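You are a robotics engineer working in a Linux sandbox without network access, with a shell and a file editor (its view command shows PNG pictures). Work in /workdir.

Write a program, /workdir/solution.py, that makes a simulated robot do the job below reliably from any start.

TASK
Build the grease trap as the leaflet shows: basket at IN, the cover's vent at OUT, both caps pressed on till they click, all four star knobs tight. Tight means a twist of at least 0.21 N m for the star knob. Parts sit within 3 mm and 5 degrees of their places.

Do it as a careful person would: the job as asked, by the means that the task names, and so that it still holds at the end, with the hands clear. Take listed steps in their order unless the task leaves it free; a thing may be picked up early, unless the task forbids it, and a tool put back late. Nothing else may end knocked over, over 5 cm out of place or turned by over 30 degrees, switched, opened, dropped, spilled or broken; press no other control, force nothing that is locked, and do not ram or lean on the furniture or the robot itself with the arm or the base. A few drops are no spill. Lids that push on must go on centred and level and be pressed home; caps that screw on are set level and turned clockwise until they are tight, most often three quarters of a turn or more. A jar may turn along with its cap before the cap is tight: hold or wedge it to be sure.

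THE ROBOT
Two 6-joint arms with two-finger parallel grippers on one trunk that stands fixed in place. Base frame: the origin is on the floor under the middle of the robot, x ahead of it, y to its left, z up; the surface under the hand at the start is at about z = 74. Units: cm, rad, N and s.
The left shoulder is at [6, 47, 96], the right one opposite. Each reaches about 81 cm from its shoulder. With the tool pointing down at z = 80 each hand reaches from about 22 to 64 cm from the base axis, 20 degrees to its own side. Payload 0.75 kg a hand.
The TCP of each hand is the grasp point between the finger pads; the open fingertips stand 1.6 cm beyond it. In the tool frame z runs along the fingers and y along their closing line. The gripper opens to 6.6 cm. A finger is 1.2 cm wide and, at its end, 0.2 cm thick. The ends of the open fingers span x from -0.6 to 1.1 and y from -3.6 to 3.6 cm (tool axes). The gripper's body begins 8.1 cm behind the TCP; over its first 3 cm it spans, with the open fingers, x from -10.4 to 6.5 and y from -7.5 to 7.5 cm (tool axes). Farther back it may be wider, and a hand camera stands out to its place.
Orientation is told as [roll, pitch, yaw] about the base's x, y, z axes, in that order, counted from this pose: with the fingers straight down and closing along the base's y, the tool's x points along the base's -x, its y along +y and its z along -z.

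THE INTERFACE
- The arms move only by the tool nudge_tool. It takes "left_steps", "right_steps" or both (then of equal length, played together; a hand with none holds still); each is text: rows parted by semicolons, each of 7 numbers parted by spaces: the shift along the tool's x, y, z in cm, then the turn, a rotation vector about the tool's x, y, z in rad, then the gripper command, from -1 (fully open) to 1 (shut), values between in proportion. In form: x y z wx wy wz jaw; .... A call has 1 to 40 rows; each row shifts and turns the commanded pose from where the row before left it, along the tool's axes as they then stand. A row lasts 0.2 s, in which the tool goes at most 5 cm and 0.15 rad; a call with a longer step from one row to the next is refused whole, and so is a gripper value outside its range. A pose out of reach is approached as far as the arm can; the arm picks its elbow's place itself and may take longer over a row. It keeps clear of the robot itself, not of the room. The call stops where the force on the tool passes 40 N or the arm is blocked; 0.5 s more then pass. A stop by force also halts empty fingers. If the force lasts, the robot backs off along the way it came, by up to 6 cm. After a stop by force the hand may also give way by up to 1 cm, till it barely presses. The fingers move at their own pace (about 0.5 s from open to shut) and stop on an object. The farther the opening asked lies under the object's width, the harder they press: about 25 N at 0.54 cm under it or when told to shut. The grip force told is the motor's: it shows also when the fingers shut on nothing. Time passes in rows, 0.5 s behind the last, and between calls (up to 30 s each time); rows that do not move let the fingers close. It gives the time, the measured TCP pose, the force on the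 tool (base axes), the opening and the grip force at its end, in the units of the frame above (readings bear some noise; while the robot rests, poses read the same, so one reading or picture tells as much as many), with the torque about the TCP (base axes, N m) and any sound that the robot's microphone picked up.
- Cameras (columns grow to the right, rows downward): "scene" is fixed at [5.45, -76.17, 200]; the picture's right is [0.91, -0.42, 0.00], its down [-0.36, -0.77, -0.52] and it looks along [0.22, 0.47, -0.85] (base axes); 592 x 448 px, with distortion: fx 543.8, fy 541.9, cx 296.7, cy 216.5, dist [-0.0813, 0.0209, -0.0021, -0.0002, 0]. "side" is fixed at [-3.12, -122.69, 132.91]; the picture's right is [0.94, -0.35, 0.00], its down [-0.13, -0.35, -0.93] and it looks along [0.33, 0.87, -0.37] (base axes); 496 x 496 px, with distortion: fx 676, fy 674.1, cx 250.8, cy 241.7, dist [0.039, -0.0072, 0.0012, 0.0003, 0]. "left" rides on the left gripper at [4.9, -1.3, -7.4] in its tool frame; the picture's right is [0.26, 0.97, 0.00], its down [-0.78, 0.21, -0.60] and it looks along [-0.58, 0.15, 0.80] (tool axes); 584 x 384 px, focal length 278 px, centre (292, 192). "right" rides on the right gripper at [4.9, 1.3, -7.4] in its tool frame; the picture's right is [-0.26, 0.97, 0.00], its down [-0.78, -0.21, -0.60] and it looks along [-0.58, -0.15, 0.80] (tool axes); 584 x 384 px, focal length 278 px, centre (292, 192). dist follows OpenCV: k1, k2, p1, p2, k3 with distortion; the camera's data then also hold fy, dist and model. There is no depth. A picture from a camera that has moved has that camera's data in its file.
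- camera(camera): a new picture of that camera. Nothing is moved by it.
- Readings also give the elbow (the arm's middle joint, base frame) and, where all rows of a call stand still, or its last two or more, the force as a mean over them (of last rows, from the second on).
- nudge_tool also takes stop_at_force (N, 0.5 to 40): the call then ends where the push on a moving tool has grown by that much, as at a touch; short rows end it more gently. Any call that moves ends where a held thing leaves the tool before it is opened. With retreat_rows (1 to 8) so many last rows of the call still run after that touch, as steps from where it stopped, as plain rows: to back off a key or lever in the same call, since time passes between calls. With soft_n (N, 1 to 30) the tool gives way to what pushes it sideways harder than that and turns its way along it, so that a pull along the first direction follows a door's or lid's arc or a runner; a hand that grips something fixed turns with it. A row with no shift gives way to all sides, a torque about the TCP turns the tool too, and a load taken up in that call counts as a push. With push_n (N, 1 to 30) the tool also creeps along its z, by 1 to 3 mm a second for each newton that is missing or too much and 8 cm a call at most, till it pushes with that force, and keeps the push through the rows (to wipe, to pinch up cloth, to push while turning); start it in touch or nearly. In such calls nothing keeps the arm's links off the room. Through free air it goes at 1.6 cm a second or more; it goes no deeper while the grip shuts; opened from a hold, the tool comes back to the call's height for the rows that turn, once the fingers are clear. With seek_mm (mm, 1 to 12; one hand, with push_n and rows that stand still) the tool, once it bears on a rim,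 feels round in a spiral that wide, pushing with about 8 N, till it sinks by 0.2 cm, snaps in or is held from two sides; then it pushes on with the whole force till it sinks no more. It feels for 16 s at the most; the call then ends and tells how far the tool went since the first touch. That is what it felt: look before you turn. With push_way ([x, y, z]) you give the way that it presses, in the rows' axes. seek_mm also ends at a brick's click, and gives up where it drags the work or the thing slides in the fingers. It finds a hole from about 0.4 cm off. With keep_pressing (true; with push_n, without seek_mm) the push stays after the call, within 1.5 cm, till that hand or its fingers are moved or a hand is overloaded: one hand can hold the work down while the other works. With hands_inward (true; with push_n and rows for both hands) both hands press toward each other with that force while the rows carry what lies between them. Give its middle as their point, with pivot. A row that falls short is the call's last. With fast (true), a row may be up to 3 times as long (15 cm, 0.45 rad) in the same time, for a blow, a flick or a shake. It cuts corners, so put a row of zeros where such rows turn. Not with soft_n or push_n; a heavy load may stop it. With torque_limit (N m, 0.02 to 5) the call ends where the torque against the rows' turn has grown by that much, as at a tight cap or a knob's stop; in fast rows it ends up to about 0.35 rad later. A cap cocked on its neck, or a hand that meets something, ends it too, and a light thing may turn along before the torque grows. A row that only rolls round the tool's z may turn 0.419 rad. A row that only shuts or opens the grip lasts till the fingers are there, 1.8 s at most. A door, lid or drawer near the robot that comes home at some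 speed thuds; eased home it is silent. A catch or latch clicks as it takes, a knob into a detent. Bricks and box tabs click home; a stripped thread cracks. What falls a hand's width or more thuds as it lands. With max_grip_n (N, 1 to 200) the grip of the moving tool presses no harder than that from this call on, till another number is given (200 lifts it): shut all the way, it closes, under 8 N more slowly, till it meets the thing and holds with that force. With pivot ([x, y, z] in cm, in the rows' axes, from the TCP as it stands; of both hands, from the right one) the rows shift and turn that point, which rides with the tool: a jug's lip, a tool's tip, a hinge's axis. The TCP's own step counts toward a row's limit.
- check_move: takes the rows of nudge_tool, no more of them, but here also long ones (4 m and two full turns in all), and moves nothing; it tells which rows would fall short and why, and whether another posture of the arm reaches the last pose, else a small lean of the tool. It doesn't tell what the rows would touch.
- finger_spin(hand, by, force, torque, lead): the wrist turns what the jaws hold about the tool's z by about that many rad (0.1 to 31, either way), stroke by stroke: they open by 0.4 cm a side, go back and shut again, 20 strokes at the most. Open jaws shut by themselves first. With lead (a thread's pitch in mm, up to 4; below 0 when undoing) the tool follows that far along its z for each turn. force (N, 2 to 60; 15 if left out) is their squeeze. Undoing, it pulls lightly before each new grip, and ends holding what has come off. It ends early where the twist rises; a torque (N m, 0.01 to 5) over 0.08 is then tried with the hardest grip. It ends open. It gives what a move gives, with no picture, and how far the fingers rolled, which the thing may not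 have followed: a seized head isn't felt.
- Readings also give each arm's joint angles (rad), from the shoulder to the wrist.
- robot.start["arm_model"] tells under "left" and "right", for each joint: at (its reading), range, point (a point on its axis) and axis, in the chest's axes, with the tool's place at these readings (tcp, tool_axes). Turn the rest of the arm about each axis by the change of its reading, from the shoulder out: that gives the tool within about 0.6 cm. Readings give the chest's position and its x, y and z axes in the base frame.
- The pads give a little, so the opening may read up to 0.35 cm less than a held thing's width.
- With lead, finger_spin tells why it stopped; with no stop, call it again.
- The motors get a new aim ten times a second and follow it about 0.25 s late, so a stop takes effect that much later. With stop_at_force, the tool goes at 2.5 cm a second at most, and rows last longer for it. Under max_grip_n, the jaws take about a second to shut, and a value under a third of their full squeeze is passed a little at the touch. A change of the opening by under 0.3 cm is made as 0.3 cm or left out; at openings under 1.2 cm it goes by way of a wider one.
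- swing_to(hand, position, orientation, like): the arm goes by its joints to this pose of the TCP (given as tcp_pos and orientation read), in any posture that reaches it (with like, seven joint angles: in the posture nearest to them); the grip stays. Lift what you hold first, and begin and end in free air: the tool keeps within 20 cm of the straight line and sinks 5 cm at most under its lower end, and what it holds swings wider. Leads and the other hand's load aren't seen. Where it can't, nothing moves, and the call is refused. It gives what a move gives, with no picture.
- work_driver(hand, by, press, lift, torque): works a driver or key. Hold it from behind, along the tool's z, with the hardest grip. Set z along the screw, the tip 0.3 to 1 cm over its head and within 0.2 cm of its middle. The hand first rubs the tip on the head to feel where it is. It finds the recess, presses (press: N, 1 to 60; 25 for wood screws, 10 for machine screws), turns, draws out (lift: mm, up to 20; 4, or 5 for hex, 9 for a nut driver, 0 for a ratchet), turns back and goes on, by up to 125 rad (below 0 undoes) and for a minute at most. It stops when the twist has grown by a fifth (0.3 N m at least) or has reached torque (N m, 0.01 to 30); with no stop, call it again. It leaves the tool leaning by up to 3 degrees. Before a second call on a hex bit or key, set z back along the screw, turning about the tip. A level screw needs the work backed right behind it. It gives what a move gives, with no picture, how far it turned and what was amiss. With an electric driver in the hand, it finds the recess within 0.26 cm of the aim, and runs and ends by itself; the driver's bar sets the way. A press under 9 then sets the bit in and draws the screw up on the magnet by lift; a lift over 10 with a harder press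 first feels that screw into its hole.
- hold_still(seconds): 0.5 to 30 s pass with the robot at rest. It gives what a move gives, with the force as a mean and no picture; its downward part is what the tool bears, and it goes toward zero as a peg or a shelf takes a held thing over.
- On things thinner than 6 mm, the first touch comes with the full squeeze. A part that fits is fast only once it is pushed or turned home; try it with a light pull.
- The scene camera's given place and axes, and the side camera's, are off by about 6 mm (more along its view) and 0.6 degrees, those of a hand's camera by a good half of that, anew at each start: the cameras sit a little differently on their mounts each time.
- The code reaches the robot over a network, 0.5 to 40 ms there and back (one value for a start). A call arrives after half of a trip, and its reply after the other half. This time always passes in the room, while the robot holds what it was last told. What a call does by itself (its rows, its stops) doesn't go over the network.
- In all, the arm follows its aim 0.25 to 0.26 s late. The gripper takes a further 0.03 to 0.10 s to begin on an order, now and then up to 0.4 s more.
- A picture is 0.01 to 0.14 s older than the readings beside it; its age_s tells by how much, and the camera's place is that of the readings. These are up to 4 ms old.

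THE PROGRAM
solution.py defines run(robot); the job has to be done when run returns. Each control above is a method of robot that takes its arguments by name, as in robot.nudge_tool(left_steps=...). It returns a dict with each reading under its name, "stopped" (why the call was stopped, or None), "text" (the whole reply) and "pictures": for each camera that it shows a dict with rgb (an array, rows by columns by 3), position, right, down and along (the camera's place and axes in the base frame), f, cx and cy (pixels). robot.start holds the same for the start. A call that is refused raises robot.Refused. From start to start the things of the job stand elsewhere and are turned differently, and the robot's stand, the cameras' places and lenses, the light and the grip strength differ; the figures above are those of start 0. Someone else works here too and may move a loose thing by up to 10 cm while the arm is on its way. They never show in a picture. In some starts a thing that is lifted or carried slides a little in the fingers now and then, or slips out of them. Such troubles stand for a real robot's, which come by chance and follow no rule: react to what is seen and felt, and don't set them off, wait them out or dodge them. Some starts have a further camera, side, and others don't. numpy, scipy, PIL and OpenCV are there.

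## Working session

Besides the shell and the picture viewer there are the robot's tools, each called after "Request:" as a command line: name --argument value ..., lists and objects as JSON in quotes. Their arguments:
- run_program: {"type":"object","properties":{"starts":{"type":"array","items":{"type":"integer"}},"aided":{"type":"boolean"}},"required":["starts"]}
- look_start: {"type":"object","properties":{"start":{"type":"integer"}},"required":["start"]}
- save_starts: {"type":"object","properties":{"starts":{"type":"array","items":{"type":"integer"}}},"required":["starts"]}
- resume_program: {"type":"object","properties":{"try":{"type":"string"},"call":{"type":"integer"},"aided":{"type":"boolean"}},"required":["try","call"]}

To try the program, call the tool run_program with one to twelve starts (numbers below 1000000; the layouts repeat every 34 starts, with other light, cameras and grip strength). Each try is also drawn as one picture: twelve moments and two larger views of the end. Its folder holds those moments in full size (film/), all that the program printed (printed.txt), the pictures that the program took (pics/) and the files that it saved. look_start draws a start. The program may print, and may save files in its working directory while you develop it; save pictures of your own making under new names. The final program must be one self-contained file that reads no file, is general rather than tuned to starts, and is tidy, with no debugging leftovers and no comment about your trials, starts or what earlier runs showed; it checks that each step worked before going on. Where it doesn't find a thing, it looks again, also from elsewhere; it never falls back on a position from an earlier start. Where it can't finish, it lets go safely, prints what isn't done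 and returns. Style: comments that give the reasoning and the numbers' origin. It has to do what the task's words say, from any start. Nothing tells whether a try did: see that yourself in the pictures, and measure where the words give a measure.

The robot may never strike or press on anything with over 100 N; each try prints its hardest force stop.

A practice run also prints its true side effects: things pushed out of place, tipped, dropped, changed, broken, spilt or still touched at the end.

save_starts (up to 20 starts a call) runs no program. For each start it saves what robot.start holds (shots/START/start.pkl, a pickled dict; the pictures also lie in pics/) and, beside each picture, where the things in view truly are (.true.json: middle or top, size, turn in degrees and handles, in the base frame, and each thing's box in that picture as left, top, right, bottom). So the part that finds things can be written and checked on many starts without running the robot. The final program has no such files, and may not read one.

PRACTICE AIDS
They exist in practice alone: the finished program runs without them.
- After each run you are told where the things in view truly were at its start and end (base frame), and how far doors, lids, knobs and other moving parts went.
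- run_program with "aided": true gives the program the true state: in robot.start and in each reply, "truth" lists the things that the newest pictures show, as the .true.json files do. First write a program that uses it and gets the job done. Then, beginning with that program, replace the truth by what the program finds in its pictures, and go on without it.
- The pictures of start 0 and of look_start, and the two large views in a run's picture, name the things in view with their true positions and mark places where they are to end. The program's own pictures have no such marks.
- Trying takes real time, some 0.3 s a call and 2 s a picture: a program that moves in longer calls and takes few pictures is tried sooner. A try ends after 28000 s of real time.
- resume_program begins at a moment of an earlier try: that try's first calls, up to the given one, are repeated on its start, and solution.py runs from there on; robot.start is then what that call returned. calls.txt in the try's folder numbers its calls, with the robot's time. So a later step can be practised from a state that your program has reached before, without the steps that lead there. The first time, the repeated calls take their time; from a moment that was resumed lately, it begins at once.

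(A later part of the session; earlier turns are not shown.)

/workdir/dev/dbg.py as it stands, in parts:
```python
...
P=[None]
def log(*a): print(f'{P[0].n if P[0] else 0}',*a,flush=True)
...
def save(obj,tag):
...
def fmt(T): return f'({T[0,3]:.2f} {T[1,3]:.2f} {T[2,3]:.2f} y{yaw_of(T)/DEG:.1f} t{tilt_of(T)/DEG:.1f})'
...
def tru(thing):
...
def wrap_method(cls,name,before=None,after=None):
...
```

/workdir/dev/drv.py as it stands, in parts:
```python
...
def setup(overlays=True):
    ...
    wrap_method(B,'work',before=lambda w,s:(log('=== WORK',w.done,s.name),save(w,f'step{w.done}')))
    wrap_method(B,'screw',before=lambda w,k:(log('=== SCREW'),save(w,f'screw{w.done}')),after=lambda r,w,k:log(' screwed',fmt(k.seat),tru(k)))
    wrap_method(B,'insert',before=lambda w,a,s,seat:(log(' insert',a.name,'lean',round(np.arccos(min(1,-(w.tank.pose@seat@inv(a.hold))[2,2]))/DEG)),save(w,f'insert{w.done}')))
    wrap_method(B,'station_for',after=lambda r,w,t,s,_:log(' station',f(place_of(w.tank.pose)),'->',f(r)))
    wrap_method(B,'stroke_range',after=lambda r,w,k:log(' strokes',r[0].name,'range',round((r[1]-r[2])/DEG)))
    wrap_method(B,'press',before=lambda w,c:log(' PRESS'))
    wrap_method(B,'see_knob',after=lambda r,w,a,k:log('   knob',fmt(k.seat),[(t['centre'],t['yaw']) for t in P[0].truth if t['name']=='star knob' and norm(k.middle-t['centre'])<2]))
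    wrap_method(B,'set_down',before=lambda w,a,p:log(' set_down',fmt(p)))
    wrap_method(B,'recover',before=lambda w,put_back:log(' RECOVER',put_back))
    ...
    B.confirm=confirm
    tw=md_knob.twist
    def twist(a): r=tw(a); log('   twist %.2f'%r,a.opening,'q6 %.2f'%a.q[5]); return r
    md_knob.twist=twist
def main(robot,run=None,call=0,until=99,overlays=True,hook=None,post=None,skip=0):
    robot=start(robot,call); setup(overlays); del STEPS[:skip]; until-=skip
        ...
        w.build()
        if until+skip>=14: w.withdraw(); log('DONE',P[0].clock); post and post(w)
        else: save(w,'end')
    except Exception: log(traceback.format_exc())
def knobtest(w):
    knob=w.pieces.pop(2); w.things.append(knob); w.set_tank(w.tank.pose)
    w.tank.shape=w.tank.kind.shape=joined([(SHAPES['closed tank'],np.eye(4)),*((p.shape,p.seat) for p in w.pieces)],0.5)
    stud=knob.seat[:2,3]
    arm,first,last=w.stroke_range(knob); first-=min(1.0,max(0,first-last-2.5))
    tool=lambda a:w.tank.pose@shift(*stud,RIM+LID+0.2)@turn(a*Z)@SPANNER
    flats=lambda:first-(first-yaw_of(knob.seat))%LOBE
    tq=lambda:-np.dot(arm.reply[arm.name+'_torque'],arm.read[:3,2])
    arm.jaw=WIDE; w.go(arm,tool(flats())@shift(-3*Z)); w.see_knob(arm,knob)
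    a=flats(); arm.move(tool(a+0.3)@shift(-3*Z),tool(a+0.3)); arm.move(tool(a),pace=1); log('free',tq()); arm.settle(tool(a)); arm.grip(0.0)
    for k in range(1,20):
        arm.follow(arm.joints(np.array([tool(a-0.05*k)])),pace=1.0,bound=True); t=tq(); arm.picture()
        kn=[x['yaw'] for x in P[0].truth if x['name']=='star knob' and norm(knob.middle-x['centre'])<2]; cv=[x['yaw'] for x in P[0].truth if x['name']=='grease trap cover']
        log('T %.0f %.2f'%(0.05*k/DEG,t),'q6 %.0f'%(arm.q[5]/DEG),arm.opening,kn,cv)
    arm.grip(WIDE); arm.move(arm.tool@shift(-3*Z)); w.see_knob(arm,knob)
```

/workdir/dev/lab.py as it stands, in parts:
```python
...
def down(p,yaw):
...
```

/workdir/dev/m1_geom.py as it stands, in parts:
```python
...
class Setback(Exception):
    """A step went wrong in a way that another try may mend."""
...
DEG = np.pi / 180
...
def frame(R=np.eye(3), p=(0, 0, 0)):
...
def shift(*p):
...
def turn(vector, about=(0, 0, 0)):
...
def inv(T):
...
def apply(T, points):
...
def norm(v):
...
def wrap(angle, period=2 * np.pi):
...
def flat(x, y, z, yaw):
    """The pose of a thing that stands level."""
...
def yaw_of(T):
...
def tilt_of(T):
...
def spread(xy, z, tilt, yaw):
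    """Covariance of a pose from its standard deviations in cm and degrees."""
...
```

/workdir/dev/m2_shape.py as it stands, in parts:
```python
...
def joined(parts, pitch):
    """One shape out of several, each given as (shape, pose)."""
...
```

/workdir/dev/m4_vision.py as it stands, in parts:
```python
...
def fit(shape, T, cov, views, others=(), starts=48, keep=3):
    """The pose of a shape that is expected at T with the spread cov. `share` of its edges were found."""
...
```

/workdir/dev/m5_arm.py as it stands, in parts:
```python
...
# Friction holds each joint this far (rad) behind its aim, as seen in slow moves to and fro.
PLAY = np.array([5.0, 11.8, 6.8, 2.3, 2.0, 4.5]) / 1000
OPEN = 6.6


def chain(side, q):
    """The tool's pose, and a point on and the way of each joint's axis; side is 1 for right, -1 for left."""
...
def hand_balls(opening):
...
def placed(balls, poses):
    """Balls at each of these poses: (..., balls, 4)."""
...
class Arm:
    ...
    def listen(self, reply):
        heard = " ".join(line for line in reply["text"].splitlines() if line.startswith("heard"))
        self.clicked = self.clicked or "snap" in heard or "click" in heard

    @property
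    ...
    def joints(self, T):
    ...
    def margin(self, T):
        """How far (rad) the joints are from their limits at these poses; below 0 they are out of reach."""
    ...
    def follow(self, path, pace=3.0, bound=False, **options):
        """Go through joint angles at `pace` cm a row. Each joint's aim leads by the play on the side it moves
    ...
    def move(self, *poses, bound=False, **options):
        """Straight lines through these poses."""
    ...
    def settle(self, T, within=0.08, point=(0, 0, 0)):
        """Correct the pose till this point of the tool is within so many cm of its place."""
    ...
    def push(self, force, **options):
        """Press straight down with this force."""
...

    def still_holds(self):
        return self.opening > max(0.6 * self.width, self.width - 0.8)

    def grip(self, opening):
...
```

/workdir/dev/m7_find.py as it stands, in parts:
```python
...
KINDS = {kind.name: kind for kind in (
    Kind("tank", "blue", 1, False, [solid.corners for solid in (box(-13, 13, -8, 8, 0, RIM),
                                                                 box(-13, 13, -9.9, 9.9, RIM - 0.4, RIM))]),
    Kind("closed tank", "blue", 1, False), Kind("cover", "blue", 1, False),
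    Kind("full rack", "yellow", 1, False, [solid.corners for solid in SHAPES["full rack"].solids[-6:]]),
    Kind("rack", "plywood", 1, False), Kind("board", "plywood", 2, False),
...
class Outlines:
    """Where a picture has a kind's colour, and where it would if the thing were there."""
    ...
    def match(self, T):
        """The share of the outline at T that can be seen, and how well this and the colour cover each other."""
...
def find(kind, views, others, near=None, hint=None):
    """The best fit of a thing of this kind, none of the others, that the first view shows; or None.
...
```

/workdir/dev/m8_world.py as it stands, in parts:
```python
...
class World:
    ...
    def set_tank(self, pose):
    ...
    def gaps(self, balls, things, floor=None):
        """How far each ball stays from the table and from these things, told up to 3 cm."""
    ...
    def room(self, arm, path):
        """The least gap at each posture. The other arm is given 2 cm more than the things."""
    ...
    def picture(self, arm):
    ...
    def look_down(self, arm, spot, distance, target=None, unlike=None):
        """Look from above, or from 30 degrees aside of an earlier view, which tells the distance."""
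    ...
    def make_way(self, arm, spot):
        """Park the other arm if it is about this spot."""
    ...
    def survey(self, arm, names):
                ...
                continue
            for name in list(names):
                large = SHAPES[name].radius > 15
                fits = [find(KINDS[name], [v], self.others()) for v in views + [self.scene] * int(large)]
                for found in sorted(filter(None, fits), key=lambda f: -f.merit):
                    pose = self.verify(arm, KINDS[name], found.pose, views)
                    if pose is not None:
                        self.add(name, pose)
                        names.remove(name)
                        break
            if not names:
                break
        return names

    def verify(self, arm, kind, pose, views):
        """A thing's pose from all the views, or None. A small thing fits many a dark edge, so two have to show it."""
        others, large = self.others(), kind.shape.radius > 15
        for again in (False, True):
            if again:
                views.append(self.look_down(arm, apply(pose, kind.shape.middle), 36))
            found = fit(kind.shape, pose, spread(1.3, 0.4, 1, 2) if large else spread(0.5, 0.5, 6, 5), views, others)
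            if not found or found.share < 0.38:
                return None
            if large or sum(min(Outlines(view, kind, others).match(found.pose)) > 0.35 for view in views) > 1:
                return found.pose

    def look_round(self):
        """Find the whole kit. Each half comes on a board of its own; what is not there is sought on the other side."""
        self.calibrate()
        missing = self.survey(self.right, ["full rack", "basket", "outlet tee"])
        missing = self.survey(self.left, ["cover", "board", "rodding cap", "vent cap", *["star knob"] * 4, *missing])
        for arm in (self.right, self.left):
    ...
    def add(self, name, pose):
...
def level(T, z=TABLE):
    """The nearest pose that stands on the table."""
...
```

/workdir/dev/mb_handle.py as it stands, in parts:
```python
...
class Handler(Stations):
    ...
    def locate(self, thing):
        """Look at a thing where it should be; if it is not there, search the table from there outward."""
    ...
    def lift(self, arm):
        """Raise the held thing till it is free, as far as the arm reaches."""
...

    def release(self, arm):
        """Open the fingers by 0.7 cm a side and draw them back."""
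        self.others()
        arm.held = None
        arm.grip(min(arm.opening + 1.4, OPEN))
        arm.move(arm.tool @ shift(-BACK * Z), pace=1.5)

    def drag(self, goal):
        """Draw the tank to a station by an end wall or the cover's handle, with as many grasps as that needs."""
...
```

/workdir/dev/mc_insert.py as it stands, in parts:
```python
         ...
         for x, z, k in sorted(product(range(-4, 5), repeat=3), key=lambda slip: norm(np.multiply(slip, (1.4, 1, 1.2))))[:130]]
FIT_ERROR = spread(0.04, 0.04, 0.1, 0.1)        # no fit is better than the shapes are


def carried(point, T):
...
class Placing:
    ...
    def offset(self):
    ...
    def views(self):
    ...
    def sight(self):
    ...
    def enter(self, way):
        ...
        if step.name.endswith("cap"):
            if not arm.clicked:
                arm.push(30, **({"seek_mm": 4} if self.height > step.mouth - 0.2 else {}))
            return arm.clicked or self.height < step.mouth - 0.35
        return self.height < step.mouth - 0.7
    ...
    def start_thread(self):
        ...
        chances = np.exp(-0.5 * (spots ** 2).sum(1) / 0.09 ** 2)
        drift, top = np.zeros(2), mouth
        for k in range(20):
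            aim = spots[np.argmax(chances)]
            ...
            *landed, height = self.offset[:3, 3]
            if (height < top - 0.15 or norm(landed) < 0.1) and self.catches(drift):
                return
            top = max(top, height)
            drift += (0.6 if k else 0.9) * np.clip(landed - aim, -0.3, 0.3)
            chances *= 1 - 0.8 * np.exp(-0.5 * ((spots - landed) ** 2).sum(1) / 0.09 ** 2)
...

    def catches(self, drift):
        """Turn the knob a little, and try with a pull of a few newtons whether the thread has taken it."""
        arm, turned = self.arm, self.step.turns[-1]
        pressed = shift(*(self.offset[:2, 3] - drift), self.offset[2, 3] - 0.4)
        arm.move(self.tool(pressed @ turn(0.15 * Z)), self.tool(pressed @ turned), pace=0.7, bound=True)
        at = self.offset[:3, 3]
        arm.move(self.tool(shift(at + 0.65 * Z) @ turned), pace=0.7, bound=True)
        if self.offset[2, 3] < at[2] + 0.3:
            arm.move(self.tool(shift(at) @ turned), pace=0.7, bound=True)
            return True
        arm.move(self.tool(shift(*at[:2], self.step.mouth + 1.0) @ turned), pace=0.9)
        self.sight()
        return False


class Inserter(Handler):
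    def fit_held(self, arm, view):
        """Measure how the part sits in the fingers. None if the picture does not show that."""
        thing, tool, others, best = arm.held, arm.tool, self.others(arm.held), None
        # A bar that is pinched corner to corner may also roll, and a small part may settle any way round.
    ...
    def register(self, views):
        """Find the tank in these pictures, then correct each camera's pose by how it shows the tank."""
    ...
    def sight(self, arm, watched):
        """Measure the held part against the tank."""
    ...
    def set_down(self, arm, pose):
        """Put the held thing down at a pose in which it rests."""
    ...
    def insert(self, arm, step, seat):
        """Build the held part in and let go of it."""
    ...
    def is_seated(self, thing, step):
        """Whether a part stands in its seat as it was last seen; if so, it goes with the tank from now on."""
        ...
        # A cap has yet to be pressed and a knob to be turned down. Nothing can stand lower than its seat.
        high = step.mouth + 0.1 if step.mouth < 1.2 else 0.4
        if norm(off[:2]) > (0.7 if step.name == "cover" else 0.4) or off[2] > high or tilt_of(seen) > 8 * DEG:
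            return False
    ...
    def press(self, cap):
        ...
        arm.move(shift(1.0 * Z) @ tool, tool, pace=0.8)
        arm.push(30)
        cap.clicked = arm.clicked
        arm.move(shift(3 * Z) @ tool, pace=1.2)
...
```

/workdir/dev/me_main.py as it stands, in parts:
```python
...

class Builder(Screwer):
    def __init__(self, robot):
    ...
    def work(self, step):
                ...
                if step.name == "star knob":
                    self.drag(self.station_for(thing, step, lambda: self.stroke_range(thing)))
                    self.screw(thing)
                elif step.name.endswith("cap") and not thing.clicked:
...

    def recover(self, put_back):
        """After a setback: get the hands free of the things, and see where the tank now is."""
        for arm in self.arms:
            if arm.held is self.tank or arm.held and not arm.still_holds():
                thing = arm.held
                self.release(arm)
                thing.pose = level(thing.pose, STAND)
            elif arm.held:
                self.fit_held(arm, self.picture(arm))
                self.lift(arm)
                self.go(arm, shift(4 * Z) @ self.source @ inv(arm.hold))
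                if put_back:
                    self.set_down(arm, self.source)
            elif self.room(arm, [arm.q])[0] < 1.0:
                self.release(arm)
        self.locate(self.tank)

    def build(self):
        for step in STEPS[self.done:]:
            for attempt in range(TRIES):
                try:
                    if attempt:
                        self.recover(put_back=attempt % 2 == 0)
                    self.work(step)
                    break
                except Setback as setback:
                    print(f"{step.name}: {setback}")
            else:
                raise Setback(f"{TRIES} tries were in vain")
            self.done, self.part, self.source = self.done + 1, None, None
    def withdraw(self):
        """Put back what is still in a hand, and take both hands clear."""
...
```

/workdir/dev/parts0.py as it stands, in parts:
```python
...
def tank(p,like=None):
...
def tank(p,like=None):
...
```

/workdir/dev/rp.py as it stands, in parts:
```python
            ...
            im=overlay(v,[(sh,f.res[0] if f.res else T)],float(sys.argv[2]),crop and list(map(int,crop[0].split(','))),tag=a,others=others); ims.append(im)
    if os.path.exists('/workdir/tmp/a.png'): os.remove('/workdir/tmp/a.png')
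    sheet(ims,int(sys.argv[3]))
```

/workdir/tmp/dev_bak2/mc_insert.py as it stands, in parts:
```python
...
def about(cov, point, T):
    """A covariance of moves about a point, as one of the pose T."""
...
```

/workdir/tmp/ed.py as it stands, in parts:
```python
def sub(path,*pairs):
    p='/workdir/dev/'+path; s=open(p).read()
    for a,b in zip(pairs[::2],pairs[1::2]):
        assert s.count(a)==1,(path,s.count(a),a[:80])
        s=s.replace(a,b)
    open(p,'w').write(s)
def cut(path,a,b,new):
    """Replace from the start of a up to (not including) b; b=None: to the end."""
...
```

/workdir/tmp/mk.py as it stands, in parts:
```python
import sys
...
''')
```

```bash
cd /workdir; for s in 0 1 14 16; do echo "## $s"; awk '/=== SCREW/{printf "\n S:"} /twist/{printf " %s(%s)",$3,$4} /STOP/{printf " |"} /^star knob:/{printf " [%s]",substr($0,12,30)}' runs/032_start$s/out.txt | sed 's/(2\.\([0-9]\)[0-9]*)/\/\1/g' | cut -c1-520; done
```

```text
## 0

 S: 0.12/7 0.09/7 0.10/8 0.11/7 0.06/8 0.13/8 0.08/7 | 0.28/7 0.35/7 0.39/7 0.40/7 0.41/7 0.35/7 0.27/8 0.32/8 0.16/7 0.12/7 0.23/6 0.26/6 0.30/6 | 0.36/7 0.41/7 0.36/7 0.36/8 0.35/8 0.09/7 0.17/7 0.20/6 0.27/6 0.34/6 0.19/6 -0.12/4 0.01/3 | 0.35/7 0.38/7 0.32/7 0.18/7 0.16/6 0.14/6 0.26/5 0.32/5 0.28/4 0.22(1.56) | -0.00(0.0) 0.13(0.0) 0.11(0.0) [the tank is no longer where it]
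 S: | 0.27/7 0.32/7 0.08/7 0.31/7 0.14/6 0.18/5 0.28/5 0.34/5 0.54/4 0.58/4 [the star knob is no longer whe]
 S: 0.11/7 0.06/7 0.13/8 0.11/7 0.09/8 0.15/7 0.09/7 | 0.24/7 0.28/7 0.34/7 0.31/7 0.33/7 0.31/7 0.29/7 0.21/7 0.10/6 0.14/5 0.18/5 0.19/5 0.23/4 | 0.08(0.0) 0.08(0.0) 0.04(0.0) 0.15(0.0) 0.11(0.0) 0.11(0.0) 0.11(0.0) 0.08(0.0) 0.11(0.0) 0.11(0.0) 0.07(0.0) 0.12(0.0) 0.12(0.0) [the tank is no longer where it]
 S: | 0.35/7 0.42/7 0.40/7 0.40/7 0.34/8 0.08/7 0.09/7 0.15/7 0.27/6 0.29/6 0.33/6 0.31/6 0.24/5 | 0.31/7 0.37/7 0.32/7 0.33/7 0.09/7 0.13/6 0.18/6 0.23/5 0.29/5 | 0.01(0.0) 0.06(0.0) 0.07(0.0) 0.09(0.0) [the tank is no longer where it]
 S: | 0.42/7 0.43/7 0.35/7 0.32/7 0.32/8 0.20/7 0.19/7 0.14/6 0.30/6 0.23/6 0.27/6 0.22/6 0.41/6 | 0.11/5 0.11/5 0.26/4 0.16/3 0.29/3 0.07(1.82) 0.17(1.7) 0.17(1.61) 0.00(1.22) | -0.02(0.0) 0.09(0.0) 0.09(0.0) 0.09(0.0) [the tank is no longer where it]
 S: | 0.34/7 0.43/7 0.43/7 0.41/7 0.39/8 0.19/7 0.19/7 0.19/6 0.29/6 0.31/6 0.32/6 0.32/6 0.20/5 | 0.51/3 0.17(1.8) 0.18(1.68) 0.20(1.58) -0.00(1.25) | 0.00(0.0) 0.11(0.0) 0.10(0.0) 0.09(0.0) 0.11(0.0) 0.21(0.0) 0.17(0.0) 0.08(0.0) [the tank is no longer where it]
 S: | 0.38/7 0.40/7 0.39/7 0.22/7 0.11/6 0.16/6 0.24/5 0.33/5 0.32/5 0.55/5 0.60/5 [the tank is no longer where it] | [the left arm was stopped: stop] [the tank is no longer where it] | [the tank is no longer where it]
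 S: 0.07/7 0.11/7 0.11/7 0.05/7 0.14/8 0.09/7 0.08/7 | 0.38/8 0.27/8 0.14/7 0.15/7 0.20/6 0.23/6 0.25/6 0.26/6 0.22/6 -0.01/4 0.02/3 0.03/3 0.11/2 | 0.35/7 0.35/7 0.42/7 0.39/7 0.36/7 0.30/8 0.14/7 0.11/7 0.17/6 0.20/6 0.27/6 0.22/6 0.15/6 | 0.24/7 0.33/7 0.32/7 0.23/6 0.04/6 0.13/5 0.15/5 0.27/5 0.23/4 | -0.05(0.0) 0.07(0.0) 0.13(0.0) 0.05(0.0) [the tank is no longer where it]
 S: | 0.24/7 0.30/7 0.04/6 0.09/5 0.17/5 0.18/4 0.26/4 0.33/3 -0.04(1.66) 0.13(1.58) -0.20(1.25) | -0.03(0.0) 0.10(0.0) [the tank is no longer where it]
 S: | 0.30/7 0.30/7 0.29/7 0.13/7 0.12/6 0.14/5 0.20/5 0.23/5 0.15/4 | 0.02(0.0) 0.04(0.0) 0.09(0.0) 0.07(0.0) [the tank is no longer where it]
## 1

 S: 0.11/8 0.11/7 0.07/7 0.11/8 0.13/7 0.08/8 0.07/8 | 0.33/7 0.45/7 0.47/7
 S: 0.09/7 0.12/7 0.06/7 0.13/7 0.12/8 0.12/8 0.16/7 | 0.36/7 0.42/7 0.39/7 0.38/7 0.44/7 0.21/7 0.17/6 0.19/6 0.22/5 0.23/5 0.30/5 0.29/4 0.45/4 [the tank is no longer where it]
 S: | 0.35/7 0.35/7 0.38/7 0.12/7 0.37/6 0.14/5 0.18/5 0.31/5 0.33/4 0.24/4 0.54/4 0.57/4 [the knob does not go on its st]
 S: 0.12/8 0.11/8 0.09/7 0.09/8 0.12/8 0.11/7 0.11/8 | 0.44/8 0.44/8 [no grasp reaches the star knob] [no grasp reaches the star knob] [no grasp reaches the star knob] [no grasp reaches the star knob] [no grasp reaches the star knob] [no grasp reaches the star knob] [no grasp reaches the star knob]
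## 14

 S: 0.10/7 0.14/8 0.13/7 0.16/7 0.13/8 0.10/8 0.12/7 | 0.21/7 0.33/7 0.38/7 0.40/7 0.37/7 0.50/7 0.47/7
 S: 0.10/7 0.09/7 0.08/7 0.08/7 0.13/7 0.09/7 0.14/7 | 0.21/7 0.28/7 0.30/7 0.34/7 0.33/7 0.41/7 0.46/7
 S: 0.13/7 0.11/7 0.06/7 0.12/8 0.09/8 0.07/7 0.11/8 | 0.30/8 0.37/8 0.39/8 0.39/8 0.40/8 0.30/8 0.30/8 0.26/8 0.21/8 0.17/7 0.23/7 0.42/7 0.49/7 [the tank is no longer where it]
 S: 0.10/7 0.12/8 0.11/7 0.06/7 0.10/7 0.12/7 0.11/7 | 0.32/7 0.39/7 0.45/7 0.39/7 0.39/7 0.35/7 0.37/7 0.16/7 0.11/6 0.13/6 0.22/5 0.31/5 0.24/4 | 0.10(0.0) 0.07(0.0) 0.04(0.0) 0.09(0.0) 0.05(0.0) 0.11(0.0) 0.10(0.0) 0.08(0.0) 0.12(0.0) 0.07(0.0) 0.12(0.0) 0.13(0.0) 0.09(0.0) [the tank is no longer where it]
 S: | 0.37/7 0.41/7 0.10/7 0.07/6 0.13/5 0.20/5 0.27/4 0.35/4 | 0.02(0.0) 0.08(0.0) 0.13(0.0) 0.12(0.0) 0.06(0.0) [the tank is no longer where it]
 S: | 0.11/6 0.04/5 0.10/5 0.16/4 0.18/4 0.31/3 0.37/3 0.46/3 0.61/3
## 16

 S: 0.12/7 0.10/8 0.13/8 0.12/7 0.12/8 0.08/8 0.14/7 | 0.25/7 0.26/7 0.38/7 0.33/7 0.35/7 0.38/7 0.47/7 0.49/7
 S: 0.12/7 0.12/7 0.06/8 0.11/7 0.14/7 0.13/8 0.11/7 | 0.25/7 0.32/7 0.39/7 0.42/7 0.48/7
 S: 0.10/7 0.12/7 0.09/7 0.13/7 0.06/7 0.10/8 0.11/8 | 0.34/7 0.44/7 0.42/7
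 S: 0.10/7 0.10/8 0.10/8 0.10/7 0.11/8 0.10/8 0.10/7 | 0.25/7 0.30/7 0.33/7 0.36/7 0.39/7 0.49/7 0.47/7
```

```bash
cd /workdir; cat tmp/t39.py; cat dev/m6_calib.py | head -80; ls runs/032_start1 | head -30
```

```text
import sys; sys.path.insert(0,'dev')
from rp import *
R=Run(sys.argv[1]); ims=[]
f=[f for f in R.fits if f.name=='board'][0]; sh,T,cov,views,others=R.get(f)
print(fmt(f.res[0]),f.res[1:],[n for n,_ in f.others])
true=flat(*eval(sys.argv[2]))
r=fit(sh,true,spread(1,0.4,1,2),views,others); print('true',fmt(r.pose),r.share,r.count,r.score)
for v in views:
    o=Outlines(v,KINDS['board'],others); g=find(KINDS['board'],[v],others)
    print(g and (fmt(g.pose),round(g.share,2),round(g.merit,2)),'match true',o.match(r.pose),'false',o.match(f.res[0]))
    v2=copy(v); v2.rgb=v.rgb.copy(); v2.rgb[o.mask]*=[0.7,1,0.7]
    ims.append(overlay(v2,[(sh,r.pose),(sh,f.res[0])],1,None,tag='',others=others))
sheet(ims,2)
from m5_arm import *
# ======================================================================================
# Calibration: what the motors' readings are off by, from how things at rest look out of several postures.
# ======================================================================================


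def loosened(info, floor):
    """Information that is nowhere surer than the covariance `floor` allows."""
    return info @ np.linalg.inv(np.eye(6) + floor @ info)


class Calibration:
    """Least squares over both arms' joint offsets and camera mounts and the poses of some landmarks."""

    def __init__(self, arms):
        self.arms, self.marks, self.sightings = arms, [], []
        self.mounts = []
        for arm in arms:
            # The camera sees its own fingers, and so where it truly sits on the hand.
            view = View(arm.robot.start["pictures"][arm.name], arm.told_mount)
            found = fit(finger_tips(arm.opening), np.eye(4), spread(0.35, 0.35, 0.35, 0.35), [view])
            arm.mount = inv(found.pose) @ arm.told_mount
            self.mounts.append((arm.mount, np.linalg.inv(found.cov + spread(0.03, 0.03, 0.1, 0.1))))
        self.solve()

    def add_mark(self, shape, pose, cov):
        self.marks.append(SimpleNamespace(shape=shape, pose=pose, first=pose, sure=np.linalg.inv(cov)))
        self.solve()
        return self.marks[-1]

    def slopes(self, view, mark):
        """The camera's pose, and how each unknown moves the landmark as this camera places it."""
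        arm, at = view.arm, mark.pose[:3, 3]
        tool, points, axes = chain(arm.side, angles(arm.side, view.read) + arm.offsets)
        camera, R = tool @ arm.mount, tool[:3, :3]
        J = np.zeros((6, 24 + 6 * len(self.marks)))
        k, m = 12 * self.arms.index(arm), 24 + 6 * [other is mark for other in self.marks].index(True)
        J[:, k:k + 6] = np.c_[np.cross(axes, at - points), axes].T
        J[:3, k + 6:k + 9] = R
        J[:, k + 9:k + 12] = np.c_[np.cross(R.T, at - camera[:3, 3]), R.T].T
        J[:, m:m + 6] = -np.eye(6)
        return camera, J

    def solve(self):
        for _ in range(4):
            priors = []
            for arm, (mount, sure) in zip(self.arms, self.mounts):
                priors += [(np.diag(1 / (np.array([2, 2, 2, 3, 3, 3]) * DEG) ** 2), -arm.offsets),
                           (sure, step_to(arm.mount, mount))]
            priors += [(mark.sure, step_to(mark.pose, mark.first)) for mark in self.marks]
            A, b = block_diag(*(sure for sure, _ in priors)), np.concatenate([sure @ off for sure, off in priors])
            for seen in self.sightings:
                camera, J = self.slopes(seen, seen.mark)
                off, sure = step_to(camera @ seen.pose, seen.mark.pose), in_axes(seen.sure, camera)
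                sure = sure / (1 + seen.doubt / 20)         # a wrong fit soon counts for little
                seen.doubt = off @ in_axes(seen.sure, camera) @ off
                A, b = A + J.T @ sure @ J, b + J.T @ sure @ off
            self.cov = np.linalg.inv(A)
            steps = iter((self.cov @ b).reshape(-1, 6))
            for arm in self.arms:
                arm.offsets, arm.mount = arm.offsets + next(steps), moved(arm.mount, next(steps))
            for mark in self.marks:
                mark.pose = moved(mark.pose, next(steps))

    def look_for(self, mark, view, others=()):
        """Fit a landmark within what is still unknown."""
        view.arm.pose_view(view)
        J = self.slopes(view, mark)[1]
        cov = J @ self.cov @ J.T + spread(0.15, 0.15, 0.3, 0.3)
        return fit(mark.shape, mark.pose, cov, [view], others, starts=200 if cov[0, 0] + cov[1, 1] > 2 else 48)

    def add(self, mark, view, found):
        back = inv(view.pose)
        # The arm's model itself is good to about half a millimetre and a tenth of a degree.
        sure = in_axes(loosened(found.info, spread(0.05, 0.05, 0.1, 0.1)), back)
        self.sightings.append(SimpleNamespace(mark=mark, arm=view.arm, read=view.read, pose=back @ found.pose,
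                                              sure=sure, doubt=0.0))
        self.solve()
calls.txt
ck_108.pkl
ck_112.pkl
ck_122.pkl
ck_152.pkl
ck_220.pkl
ck_272.pkl
ck_306.pkl
ck_395.pkl
ck_415.pkl
ck_446.pkl
ck_53.pkl
ck_624.pkl
ck_650.pkl
ck_709.pkl
ck_717.pkl
ck_725.pkl
ck_733.pkl
ck_741.pkl
ck_749.pkl
ck_757.pkl
ck_81.pkl
film
film.png
first_call
fits.pkl
out.txt
pics
printed.txt
solution.py
```

```bash
cd /workdir; rm -rf tmp/dev_bak3; cp -r dev tmp/dev_bak3; cat > tmp/e1.py <<'EOF'
import sys; sys.path.insert(0,'/workdir/tmp')
from ed import *
# ---- arm
sub('m5_arm.py','''PLAY = np.array([5.0, 11.8, 6.8, 2.3, 2.0, 4.5]) / 1000
''','''PLAY = np.array([5.0, 11.8, 6.8, 2.3, 2.0, 4.5]) / 1000
STIFFNESS = np.array([100, 240, 200, 30, 110, 20])      # N m per rad, as seen in pressing on a board
''',
'''        self.clicked = self.clicked or "snap" in heard or "click" in heard
''','''        for sound in re.findall("snap|click|pop", heard):           # a cap pops as it comes off again
            self.clicked = sound != "pop"
''',
'''    def still_holds(self):''','''    def press_till_click(self):
        """Bear down ever harder, up to the 30 N that a push fit may need, and take the load off again. Each joint's
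        aim leads by what its own share of the force winds it up; a straight way down would push sideways too."""
        start = self.tool
        for force in np.arange(6, 37, 5):
            if self.clicked:
                break
            q = self.joints(shift((self.tool - start)[2, 3] * Z) @ start)
            tool, points, axes = chain(self.side, q)
            torques = np.cross(axes, tool[:3, 3] - points) @ (-force * Z) / 100
            self.follow([q + torques / STIFFNESS], pace=1.0, bound=True)
        self.ease()

    def ease(self):
        """Aim at where the hand is, so that it no longer presses on anything."""
        self.follow([self.q], pace=1.0, bound=True)

    def still_holds(self):''')
# ---- insert
sub('mc_insert.py','''            if not arm.clicked:
                arm.push(30, **({"seek_mm": 4} if self.height > step.mouth - 0.2 else {}))
            return''','''            if not arm.clicked and self.height > step.mouth - 0.2:
                arm.push(8, seek_mm=4)
            if self.height < step.mouth:
                arm.press_till_click()
            return''',
'''        arm.push(30)
        cap.clicked''','''        arm.press_till_click()
        cap.clicked''',
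'''        drift, top = np.zeros(2), mouth
''','''        drift = np.zeros(2)
''',
'''            if (height < top - 0.15 or norm(landed) < 0.1) and self.catches(drift):
                return
            top = max(top, height)
''','''            if height > mouth + 0.5:
                raise Setback("something lies on the stud")
            if (height < SUNK or norm(landed) < 0.1) and self.catches(drift):
                return
''',
'''FIT_ERROR = spread(0.04, 0.04, 0.1, 0.1)        # no fit is better than the shapes are
''','''FIT_ERROR = spread(0.04, 0.04, 0.1, 0.1)        # no fit is better than the shapes are
SUNK = 0.78                                     # a knob stands 0.95 cm high on the stud's end, 0.6 on its thread
''',
'''        high = step.mouth + 0.1 if step.mouth < 1.2 else 0.4
''','''        high = SUNK if step.name == "star knob" else step.mouth + 0.1 if step.name.endswith("cap") else 0.4
''')
cut('mc_insert.py','    def catches(self, drift):','class Inserter','''    def catches(self, drift):
        """Turn the knob back and forth under a light push. If it only sinks during that, do it once more."""
        arm, turned = self.arm, self.step.turns[-1]
        for _ in range(2):
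            *landed, height = self.offset[:3, 3]
            pressed = shift(*(landed - drift), height - 0.4)
            arm.move(self.tool(pressed @ turn(0.15 * Z)), self.tool(pressed @ turned), pace=0.7, bound=True)
            self.sight()
            if self.offset[2, 3] > SUNK or norm(self.offset[:2, 3]) > 0.3 or tilt_of(self.offset) > 6 * DEG:
                break
            if height < SUNK:
                arm.ease()
                return True
        arm.move(self.tool(shift(*self.offset[:2, 3], self.step.mouth + 1.0) @ turned), pace=0.9)
        self.sight()
        return False


''')
# ---- release
cut('mb_handle.py','    def release(self, arm):','    def drag(','''    def release(self, arm):
        """Open the fingers by 0.7 cm a side, or by twice that if there is room, and draw them back."""
        others, arm.held = self.others(), None
        narrow, wide = np.minimum(arm.opening + np.array([1.4, 2.8]), OPEN)
        arm.grip(wide if self.gaps(placed(hand_balls(wide), arm.tool), others).min() > 0.4 else narrow)
        arm.move(arm.tool @ shift(-BACK * Z), pace=1.5)

''')
# ---- survey
cut('m8_world.py','            for name in list(names):\n','    def look_round(','''            for name in list(names):
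                pose = self.pick_out(arm, KINDS[name], views)
                if pose is not None:
                    self.add(name, pose)
                    names.remove(name)
            if not names:
                break
        return names

    def pick_out(self, arm, kind, views):
        """The pose of a further thing of this kind on which the views agree, or None."""
        others, large = self.others(), kind.shape.radius > 15

        def agreed(pose):
            found = fit(kind.shape, pose, spread(1.3, 0.4, 1, 2) if large else spread(0.5, 0.5, 6, 5), views, others)
            if found and found.share > 0.38:
                seen, overlaps = np.array([Outlines(view, kind, others).match(found.pose) for view in views]).T
                found.backers = (np.minimum(seen, overlaps) > 0.35).sum()
                found.merit = found.share * (seen @ overlaps / (seen.sum() + 0.01)) ** 0.5
                return found

        singles = [find(kind, [view], others) for view in views + [self.scene] * int(large)]
        for found in sorted(filter(None, (agreed(single.pose) for single in singles if single)), key=lambda f: -f.merit):
            if not large and found.backers < 2:                     # a small thing fits many a dark edge
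                views.append(self.look_down(arm, apply(found.pose, kind.shape.middle), 36))
                found = agreed(found.pose)
            if found and (found.merit > 0.3 if large else found.backers > 1):
                return found.pose

''')
s=open('/workdir/dev/m1_geom.py').read(); print(s[:600])
EOF
python tmp/e1.py; cat dev/m2_shape.py | head -30
```

```text
from copy import copy
from itertools import chain as concat, product
from types import SimpleNamespace

import cv2
import numpy as np
from scipy.linalg import block_diag
from scipy.ndimage import binary_fill_holes
from scipy.spatial import ConvexHull
from scipy.spatial.transform import Rotation


class Setback(Exception):
    """A step went wrong in a way that another try may mend."""


# ======================================================================================
# Rigid motions. A pose is a 4 x 4 matrix; lengths are in cm.
# =========================================================
from m1_geom import *
# ======================================================================================
# Shapes: unions of convex solids, with the edges that a camera can see on them.
# ======================================================================================


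class Solid:
    """The convex body between two outlines whose corners answer each other."""

    def __init__(self, a, b, drawn=True):
        a, b = self.ends = np.array(a, float), np.array(b, float)
        self.corners = np.vstack([a, b])
        planes = ConvexHull(self.corners).equations
        self.planes = planes[np.unique(planes.round(5) + 0.0, axis=0, return_index=True)[1]]
        self.lines = [*zip(a, b), *zip(a, np.roll(a, -1, 0)), *zip(b, np.roll(b, -1, 0))] if drawn else []
        self.rings, self.barrel = [], None

    def at(self, T):
        """A copy at another pose, which has to leave the axes of its rings as they are."""
        solid = Solid(*apply(T, self.ends))
        solid.lines = [apply(T, line) for line in self.lines]
        solid.rings = [(apply(T, middle), *rest) for middle, *rest in self.rings]
        solid.barrel = self.barrel and (*apply(T, self.barrel[:2]), self.barrel[2])
        return solid


def prism(outline, axis, lo, hi, drawn=True):
    """An outline drawn out along x, y or z (0, 1, 2) and told in the other axes: (y, z), (z, x) or (x, y)."""
    order = np.argsort([(axis + 1) % 3, (axis + 2) % 3, axis])
    return Solid(*(np.c_[outline, np.full(len(outline), h)][:, order] for h in (lo, hi)), drawn)
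```

```bash
cd /workdir; cat > dev/md_knob.py <<'EOF'
from mc_insert import *
# ======================================================================================
# Star knobs: about five turns of 1 mm each, in strokes as long as the arm's reach allows.
# ======================================================================================
LOBE = np.pi / 3
PITCH = 0.1
WIDE = 5.2                                      # opened so far, the fingers pass a cm outside the lobes
# Twists in N m, beyond the wrist's friction. 0.21 is asked; the mean of two readings is good to 0.02.
TIGHT, ENOUGH = 0.31, 0.255
# Grips across two flats, in the frame of a knob that is home. The first turns about the hand's last joint alone.
# The second goes deeper and has the fingers' middle, which lies beside the TCP, on the flats: it bears more.
SPINNING = frame(DOWN, 2.35 * Z)
WRENCHING = frame(DOWN, 1.95 * Z) @ shift(-0.38 * X)


def stroke_range(world, knob):
    """The arm, and the turns of its hand (from, down to) through which it can go. The hand has to stand
    upright: then only its last joint moves, whereas the play of the large ones would drag the tank about."""
    angles, best = np.arange(0, 4 * np.pi, 5 * DEG), (-np.inf,)
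    axis = world.tank.pose @ shift(*knob.seat[:2, 3], RIM + LID)
    tools = np.array([axis @ turn(angle * Z) @ SPINNING for angle in angles])
    for arm in world.arms:
        free = (arm.margin(tools) > 0.04) & (arm.margin(tools @ shift(-3 * Z)) > -0.1)
        free[free] = world.gaps(placed(hand_balls(WIDE), tools[free]), world.others(knob)).min(1, initial=3) > 0.1
        for first, last in np.flatnonzero(np.diff(np.r_[0, free, 0])).reshape(-1, 2):
            if (last - first) * 5 * DEG > 2 * LOBE:
                worth = min((last - first) * 5 * DEG, 5.5) + arm.margin(tools[(first + last) // 2])
                best = max(best, (worth, arm, angles[last - 1], angles[first]), key=lambda way: way[0])
    if len(best) == 1:
        raise Setback("neither hand can turn the knob there")
    return best[1:]


class Screwing:
    """A started knob's way down its stud."""

    def __init__(self, world, knob):
        self.world, self.knob, self.stud = world, knob, knob.seat[:2, 3]
        self.arm, self.first, self.last = stroke_range(world, knob)
        self.bias, self.frictions = np.zeros(3), []

    def tool(self, angle, grip):
        return shift(self.bias) @ self.world.tank.pose @ shift(*self.stud, RIM + LID) @ turn(angle * Z) @ grip

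    def arc(self, a, b, grip):
        """Going clockwise the hand presses with a few newtons, which keeps the thread engaged."""
        return self.arm.joints(np.array([shift(-0.3 * Z * (b < a)) @ self.tool(angle, grip)
                                         for angle in np.linspace(a, b, int(abs(b - a) / 0.1) + 2)[1:]]))

    def flats(self):
        """The hand's turn at which a stroke begins."""
        return self.first - (self.first - yaw_of(self.knob.seat)) % LOBE

    def twist(self):
        """The torque against a clockwise turn of the hand, with the friction of its last joint."""
        return -np.dot(self.arm.reply[self.arm.name + "_torque"], self.arm.read[:3, 2])

    def see(self):
        """Follow the tank, which wanders a little with each stroke, and see how the knob stands on its stud."""
        world, knob, views = self.world, self.knob, [self.world.picture(self.arm)]
        world.register(views)
        fits = [fit(knob.shape, knob.pose @ turn(k * LOBE / 3 * Z), spread(0.15, 0.2, 0.5, 7), views, world.others(knob))
                for k in range(3)]
        found = max(filter(None, fits), key=lambda found: found.score, default=None)
        seen = found and inv(world.tank.pose) @ found.pose
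        if not found or found.share < 0.27 or norm(seen[:2, 3] - self.stud) > 0.5:
            knob.seat = None
            raise Setback("the knob is not seen on its stud")
        knob.seat = flat(*self.stud, seen[2, 3], yaw_of(seen))
        world.set_tank(world.tank.pose @ shift(*(seen[:2, 3] - self.stud), 0))

    def close(self, grip):
        """Take hold of the knob; returns the hand's turn."""
        arm, angle = self.arm, self.flats()
        if arm.margin(self.tool((self.first + self.last) / 2, grip)) < -0.05:
            raise Setback("the tank has wandered out of reach")
        arm.settle(self.tool(angle, grip), 0.15)
        arm.grip(0.0)
        if not 2.5 < arm.opening < 3.2:
            raise Setback("the fingers missed the knob")
        return angle

    def go_back(self, angle):
        """Let go after a stroke that began at this turn of the hand, and wind the hand back."""
        arm, knob, before = self.arm, self.knob, self.knob.middle
        now = angle + 0.3 - (0.3 + yaw_of(inv(self.tool(angle, SPINNING)) @ arm.tool)) % (2 * np.pi)
        knob.seat = flat(*self.stud, knob.seat[2, 3] - PITCH * (angle - now) / (2 * np.pi), now)
        arm.grip(WIDE)
        arm.follow(self.arc(now, max(self.flats(), now), SPINNING), pace=3.2)
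        self.see()
        # Where the hand has drawn the knob, there its true middle is: aim the other way by as much.
        self.bias = np.clip(self.bias - 0.6 * (knob.middle - before) * [1, 1, 0], -0.35, 0.35)

    def spin(self):
        """One long stroke. False if the knob has begun to bear."""
        angle = self.close(SPINNING)
        free = self.arm.follow(self.arc(angle, self.last, SPINNING), pace=3.2, bound=True, torque_limit=0.15)
        if free:                                # the reading is all friction then
            self.frictions.append(self.twist())
        self.go_back(angle)
        return free

    def wrench(self):
        """Turn on in small steps, each good for 0.035 N m, and return the highest twist reached. If it stops
        growing, the tank turns along or the fingers slide off the lobes, and more would only do harm."""
        arm, angle = self.arm, self.close(WRENCHING)
        friction, width = np.median(self.frictions) if len(self.frictions) > 2 else 0.13, arm.opening
        twists, means = [0.0], [0.0]
        for now in angle - 0.06 * np.arange(14):
            arm.follow(self.arc(now, now - 0.06, WRENCHING), pace=1.0, bound=True)
            twists.append(self.twist() - friction)
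            means.append(np.mean(twists[-2:]))
            stalled = max(means) > 0.15 and (np.argmax(means) < len(means) - 3 or arm.opening < width - 0.1)
            if means[-1] > TIGHT or stalled:
                break
        self.go_back(angle)
        return max(means)

    def finish(self):
        arm, twists = self.arm, []
        self.world.make_way(arm, self.knob.middle)
        arm.jaw = WIDE
        self.world.go(arm, self.tool(self.flats(), SPINNING) @ shift(-3 * Z))
        self.see()
        tool = self.tool(self.flats(), SPINNING)
        arm.move(tool @ shift(-3 * Z), tool, pace=1.2)
        for _ in range(int(70 / (self.first - self.last - LOBE))):          # the thread is 40 rad long
            if twists and twists[-1] > 0.12 or not self.spin():
                twists.append(self.wrench())
                # Weak fingers may not get that far, but what several tries agree on needs less margin.
                if twists[-1] > ENOUGH or len(twists) > 2 and min(twists[-3:]) > 0.21:
                    return arm.move(arm.tool @ shift(-3 * Z), pace=1.5)
                if len(twists) > 5:
                    break
        raise Setback("the knob does not get tight")
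EOF
cat > tmp/e2.py <<'EOF'
import sys; sys.path.insert(0,'/workdir/tmp')
from ed import *
sub('m1_geom.py','from copy import copy\n','import re\nfrom copy import copy\n')
sub('me_main.py','class Builder(Screwer):','class Builder(Inserter):',
'lambda: self.stroke_range(thing)))\n                    self.screw(thing)','lambda: stroke_range(self, thing)))\n                    Screwing(self, thing).finish()',
'self.recover(put_back=attempt % 2 == 0)','self.recover(put_back=attempt % 2 == 0)')
cut('me_main.py','    def recover(','    def build(','''    def recover(self, put_back):
        """After a setback: get the hands free of the things, and see where the tank now is."""
        for arm in self.arms:
            thing = arm.held
            if thing is self.tank or thing and not arm.still_holds():
                self.release(arm)
                thing.pose = level(thing.pose, STAND) if thing is self.tank else self.fallen(thing)
            elif thing:
                self.fit_held(arm, self.picture(arm))
                if self.is_seated(thing, STEPS[self.done]):
                    arm.ease()
                    self.release(arm)
                    thing.clicked, thing.seat = arm.clicked, None           # it is looked at once more
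                    continue
                self.lift(arm)
                self.go(arm, shift(4 * Z) @ self.source @ inv(arm.hold))
                if put_back:
                    self.set_down(arm, self.source)
            elif self.room(arm, [arm.q])[0] < 1.0:
                self.release(arm)
        self.locate(self.tank)

    def fallen(self, thing):
        """Where a thing comes to rest if it falls straight down."""
        poses = np.array([shift(-cm * Z) @ thing.pose for cm in np.arange(0, 50, 0.2)])
        gaps = self.gaps(placed(thing.kind.balls, poses), self.others(thing)).min(1)
        return poses[max(np.argmax(gaps < min(gaps[0], 0) - 0.25) - 2, 0)]

''')
sub('drv.py',"""    wrap_method(B,'screw',before=lambda w,k:(log('=== SCREW'),save(w,f'screw{w.done}')),after=lambda r,w,k:log(' screwed',fmt(k.seat),tru(k)))
""","""    S=Screwing
    wrap_method(S,'finish',before=lambda j:(log('=== SCREW',j.arm.name,'range',round((j.first-j.last)/DEG)),save(j.world,f'screw{j.world.done}')),after=lambda r,j:log(' screwed',fmt(j.knob.seat),tru(j.knob)))
    wrap_method(S,'wrench',before=lambda j:log('  wrench'),after=lambda r,j:log('  wrenched %.2f'%r))
    wrap_method(S,'twist',after=lambda r,j:log('   twist %.2f'%r,j.arm.opening,'q6 %.2f'%j.arm.q[5]))
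    wrap_method(S,'see',after=lambda r,j:log('   knob',fmt(j.knob.seat),[(t['centre'],t['yaw']) for t in P[0].truth if t['name']=='star knob' and norm(j.knob.middle-t['centre'])<2],'tank',fmt(j.world.tank.pose)))
    wrap_method(Arm,'press_till_click',before=lambda a:log('  preclick',a.force,fmt(a.tool)),after=lambda r,a:log('  click',a.clicked,a.force,fmt(a.tool)))
    wrap_method(Arm,'ease',before=lambda a:log('  ease',a.force,fmt(a.tool)))
""",
"""    wrap_method(B,'stroke_range',after=lambda r,w,k:log(' strokes',r[0].name,'range',round((r[1]-r[2])/DEG)))
""","",
"""    wrap_method(B,'see_knob',after=lambda r,w,a,k:log('   knob',fmt(k.seat),[(t['centre'],t['yaw']) for t in P[0].truth if t['name']=='star knob' and norm(k.middle-t['centre'])<2]))
""","",
"""    tw=md_knob.twist
    def twist(a): r=tw(a); log('   twist %.2f'%r,a.opening,'q6 %.2f'%a.q[5]); return r
    md_knob.twist=twist
""","",
"""        if until+skip>=14: w.withdraw(); log('DONE',P[0].clock); post and post(w)
        else: save(w,'end')
""","""        post and post(w)
        if until+skip>=14: w.withdraw(); log('DONE',P[0].clock)
        else: save(w,'end')
""")
cut('drv.py','def knobtest(w):',None,'''def knobtest(w):
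    knob=w.pieces.pop(); w.things.append(knob); w.set_tank(w.tank.pose)
    w.tank.shape=w.tank.kind.shape=joined([(SHAPES['closed tank'],np.eye(4)),*((p.shape,p.seat) for p in w.pieces)],0.5)
    for dx,z in ((0,2.35),(0.38,1.95),(0.2,1.95),(0.55,1.95),(0,1.95),(0.38,2.35),(0.38,1.95)):
        j=Screwing(w,knob); arm=j.arm; G=frame(DOWN,z*Z)@shift(-dx*X)
        arm.jaw=WIDE; w.go(arm,j.tool(j.flats(),SPINNING)@shift(-3*Z)); j.see()
        T=j.tool(j.flats(),G); arm.move(T@shift(-3*Z),T,pace=1.2)
        a=j.close(G); wd=arm.opening; out=[]; y0=yaw_of(w.tank.pose)
        for k in range(9):
            arm.follow(j.arc(a-0.06*k,a-0.06*k-0.06,G),pace=1.0,bound=True); t=-np.dot(arm.reply[arm.name+'_torque'],arm.read[:3,2]); out.append('%.2f/%.2f'%(t,arm.opening))
            if arm.opening<wd-0.15 or t>0.62: break
        j.go_back(a); arm.move(arm.tool@shift(-3*Z))
        log('LAB',dx,z,wd,' '.join(out),'tank turned %.1f'%(wrap(yaw_of(w.tank.pose)-y0)/DEG))
def by_start(**kw):
    """Arguments of main by the start's number: s16=dict(...), other=dict(...)"""
    return kw.get('s'+os.getcwd().split('start')[-1],kw.get('other',{}))
''')
EOF
python tmp/e2.py; export OMP_NUM_THREADS=1; python tmp/mk.py "**by_start(s0=dict(skip=8,until=10,post=knobtest),s16=dict(skip=8,until=10,post=knobtest))"; python -c "
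import sys; sys.path.insert(0,'dev')
import drv; drv.setup" ; grep -n "getcwd\|chdir" dev/*.py | head; cat runs/033_start0/first_call
```

```text
dev/drv.py:74:    return kw.get('s'+os.getcwd().split('start')[-1],kw.get('other',{}))
0
```

```bash
cd /workdir; python tmp/mk.py "skip=8,until=10,post=knobtest"
```

```text
(no output)
```

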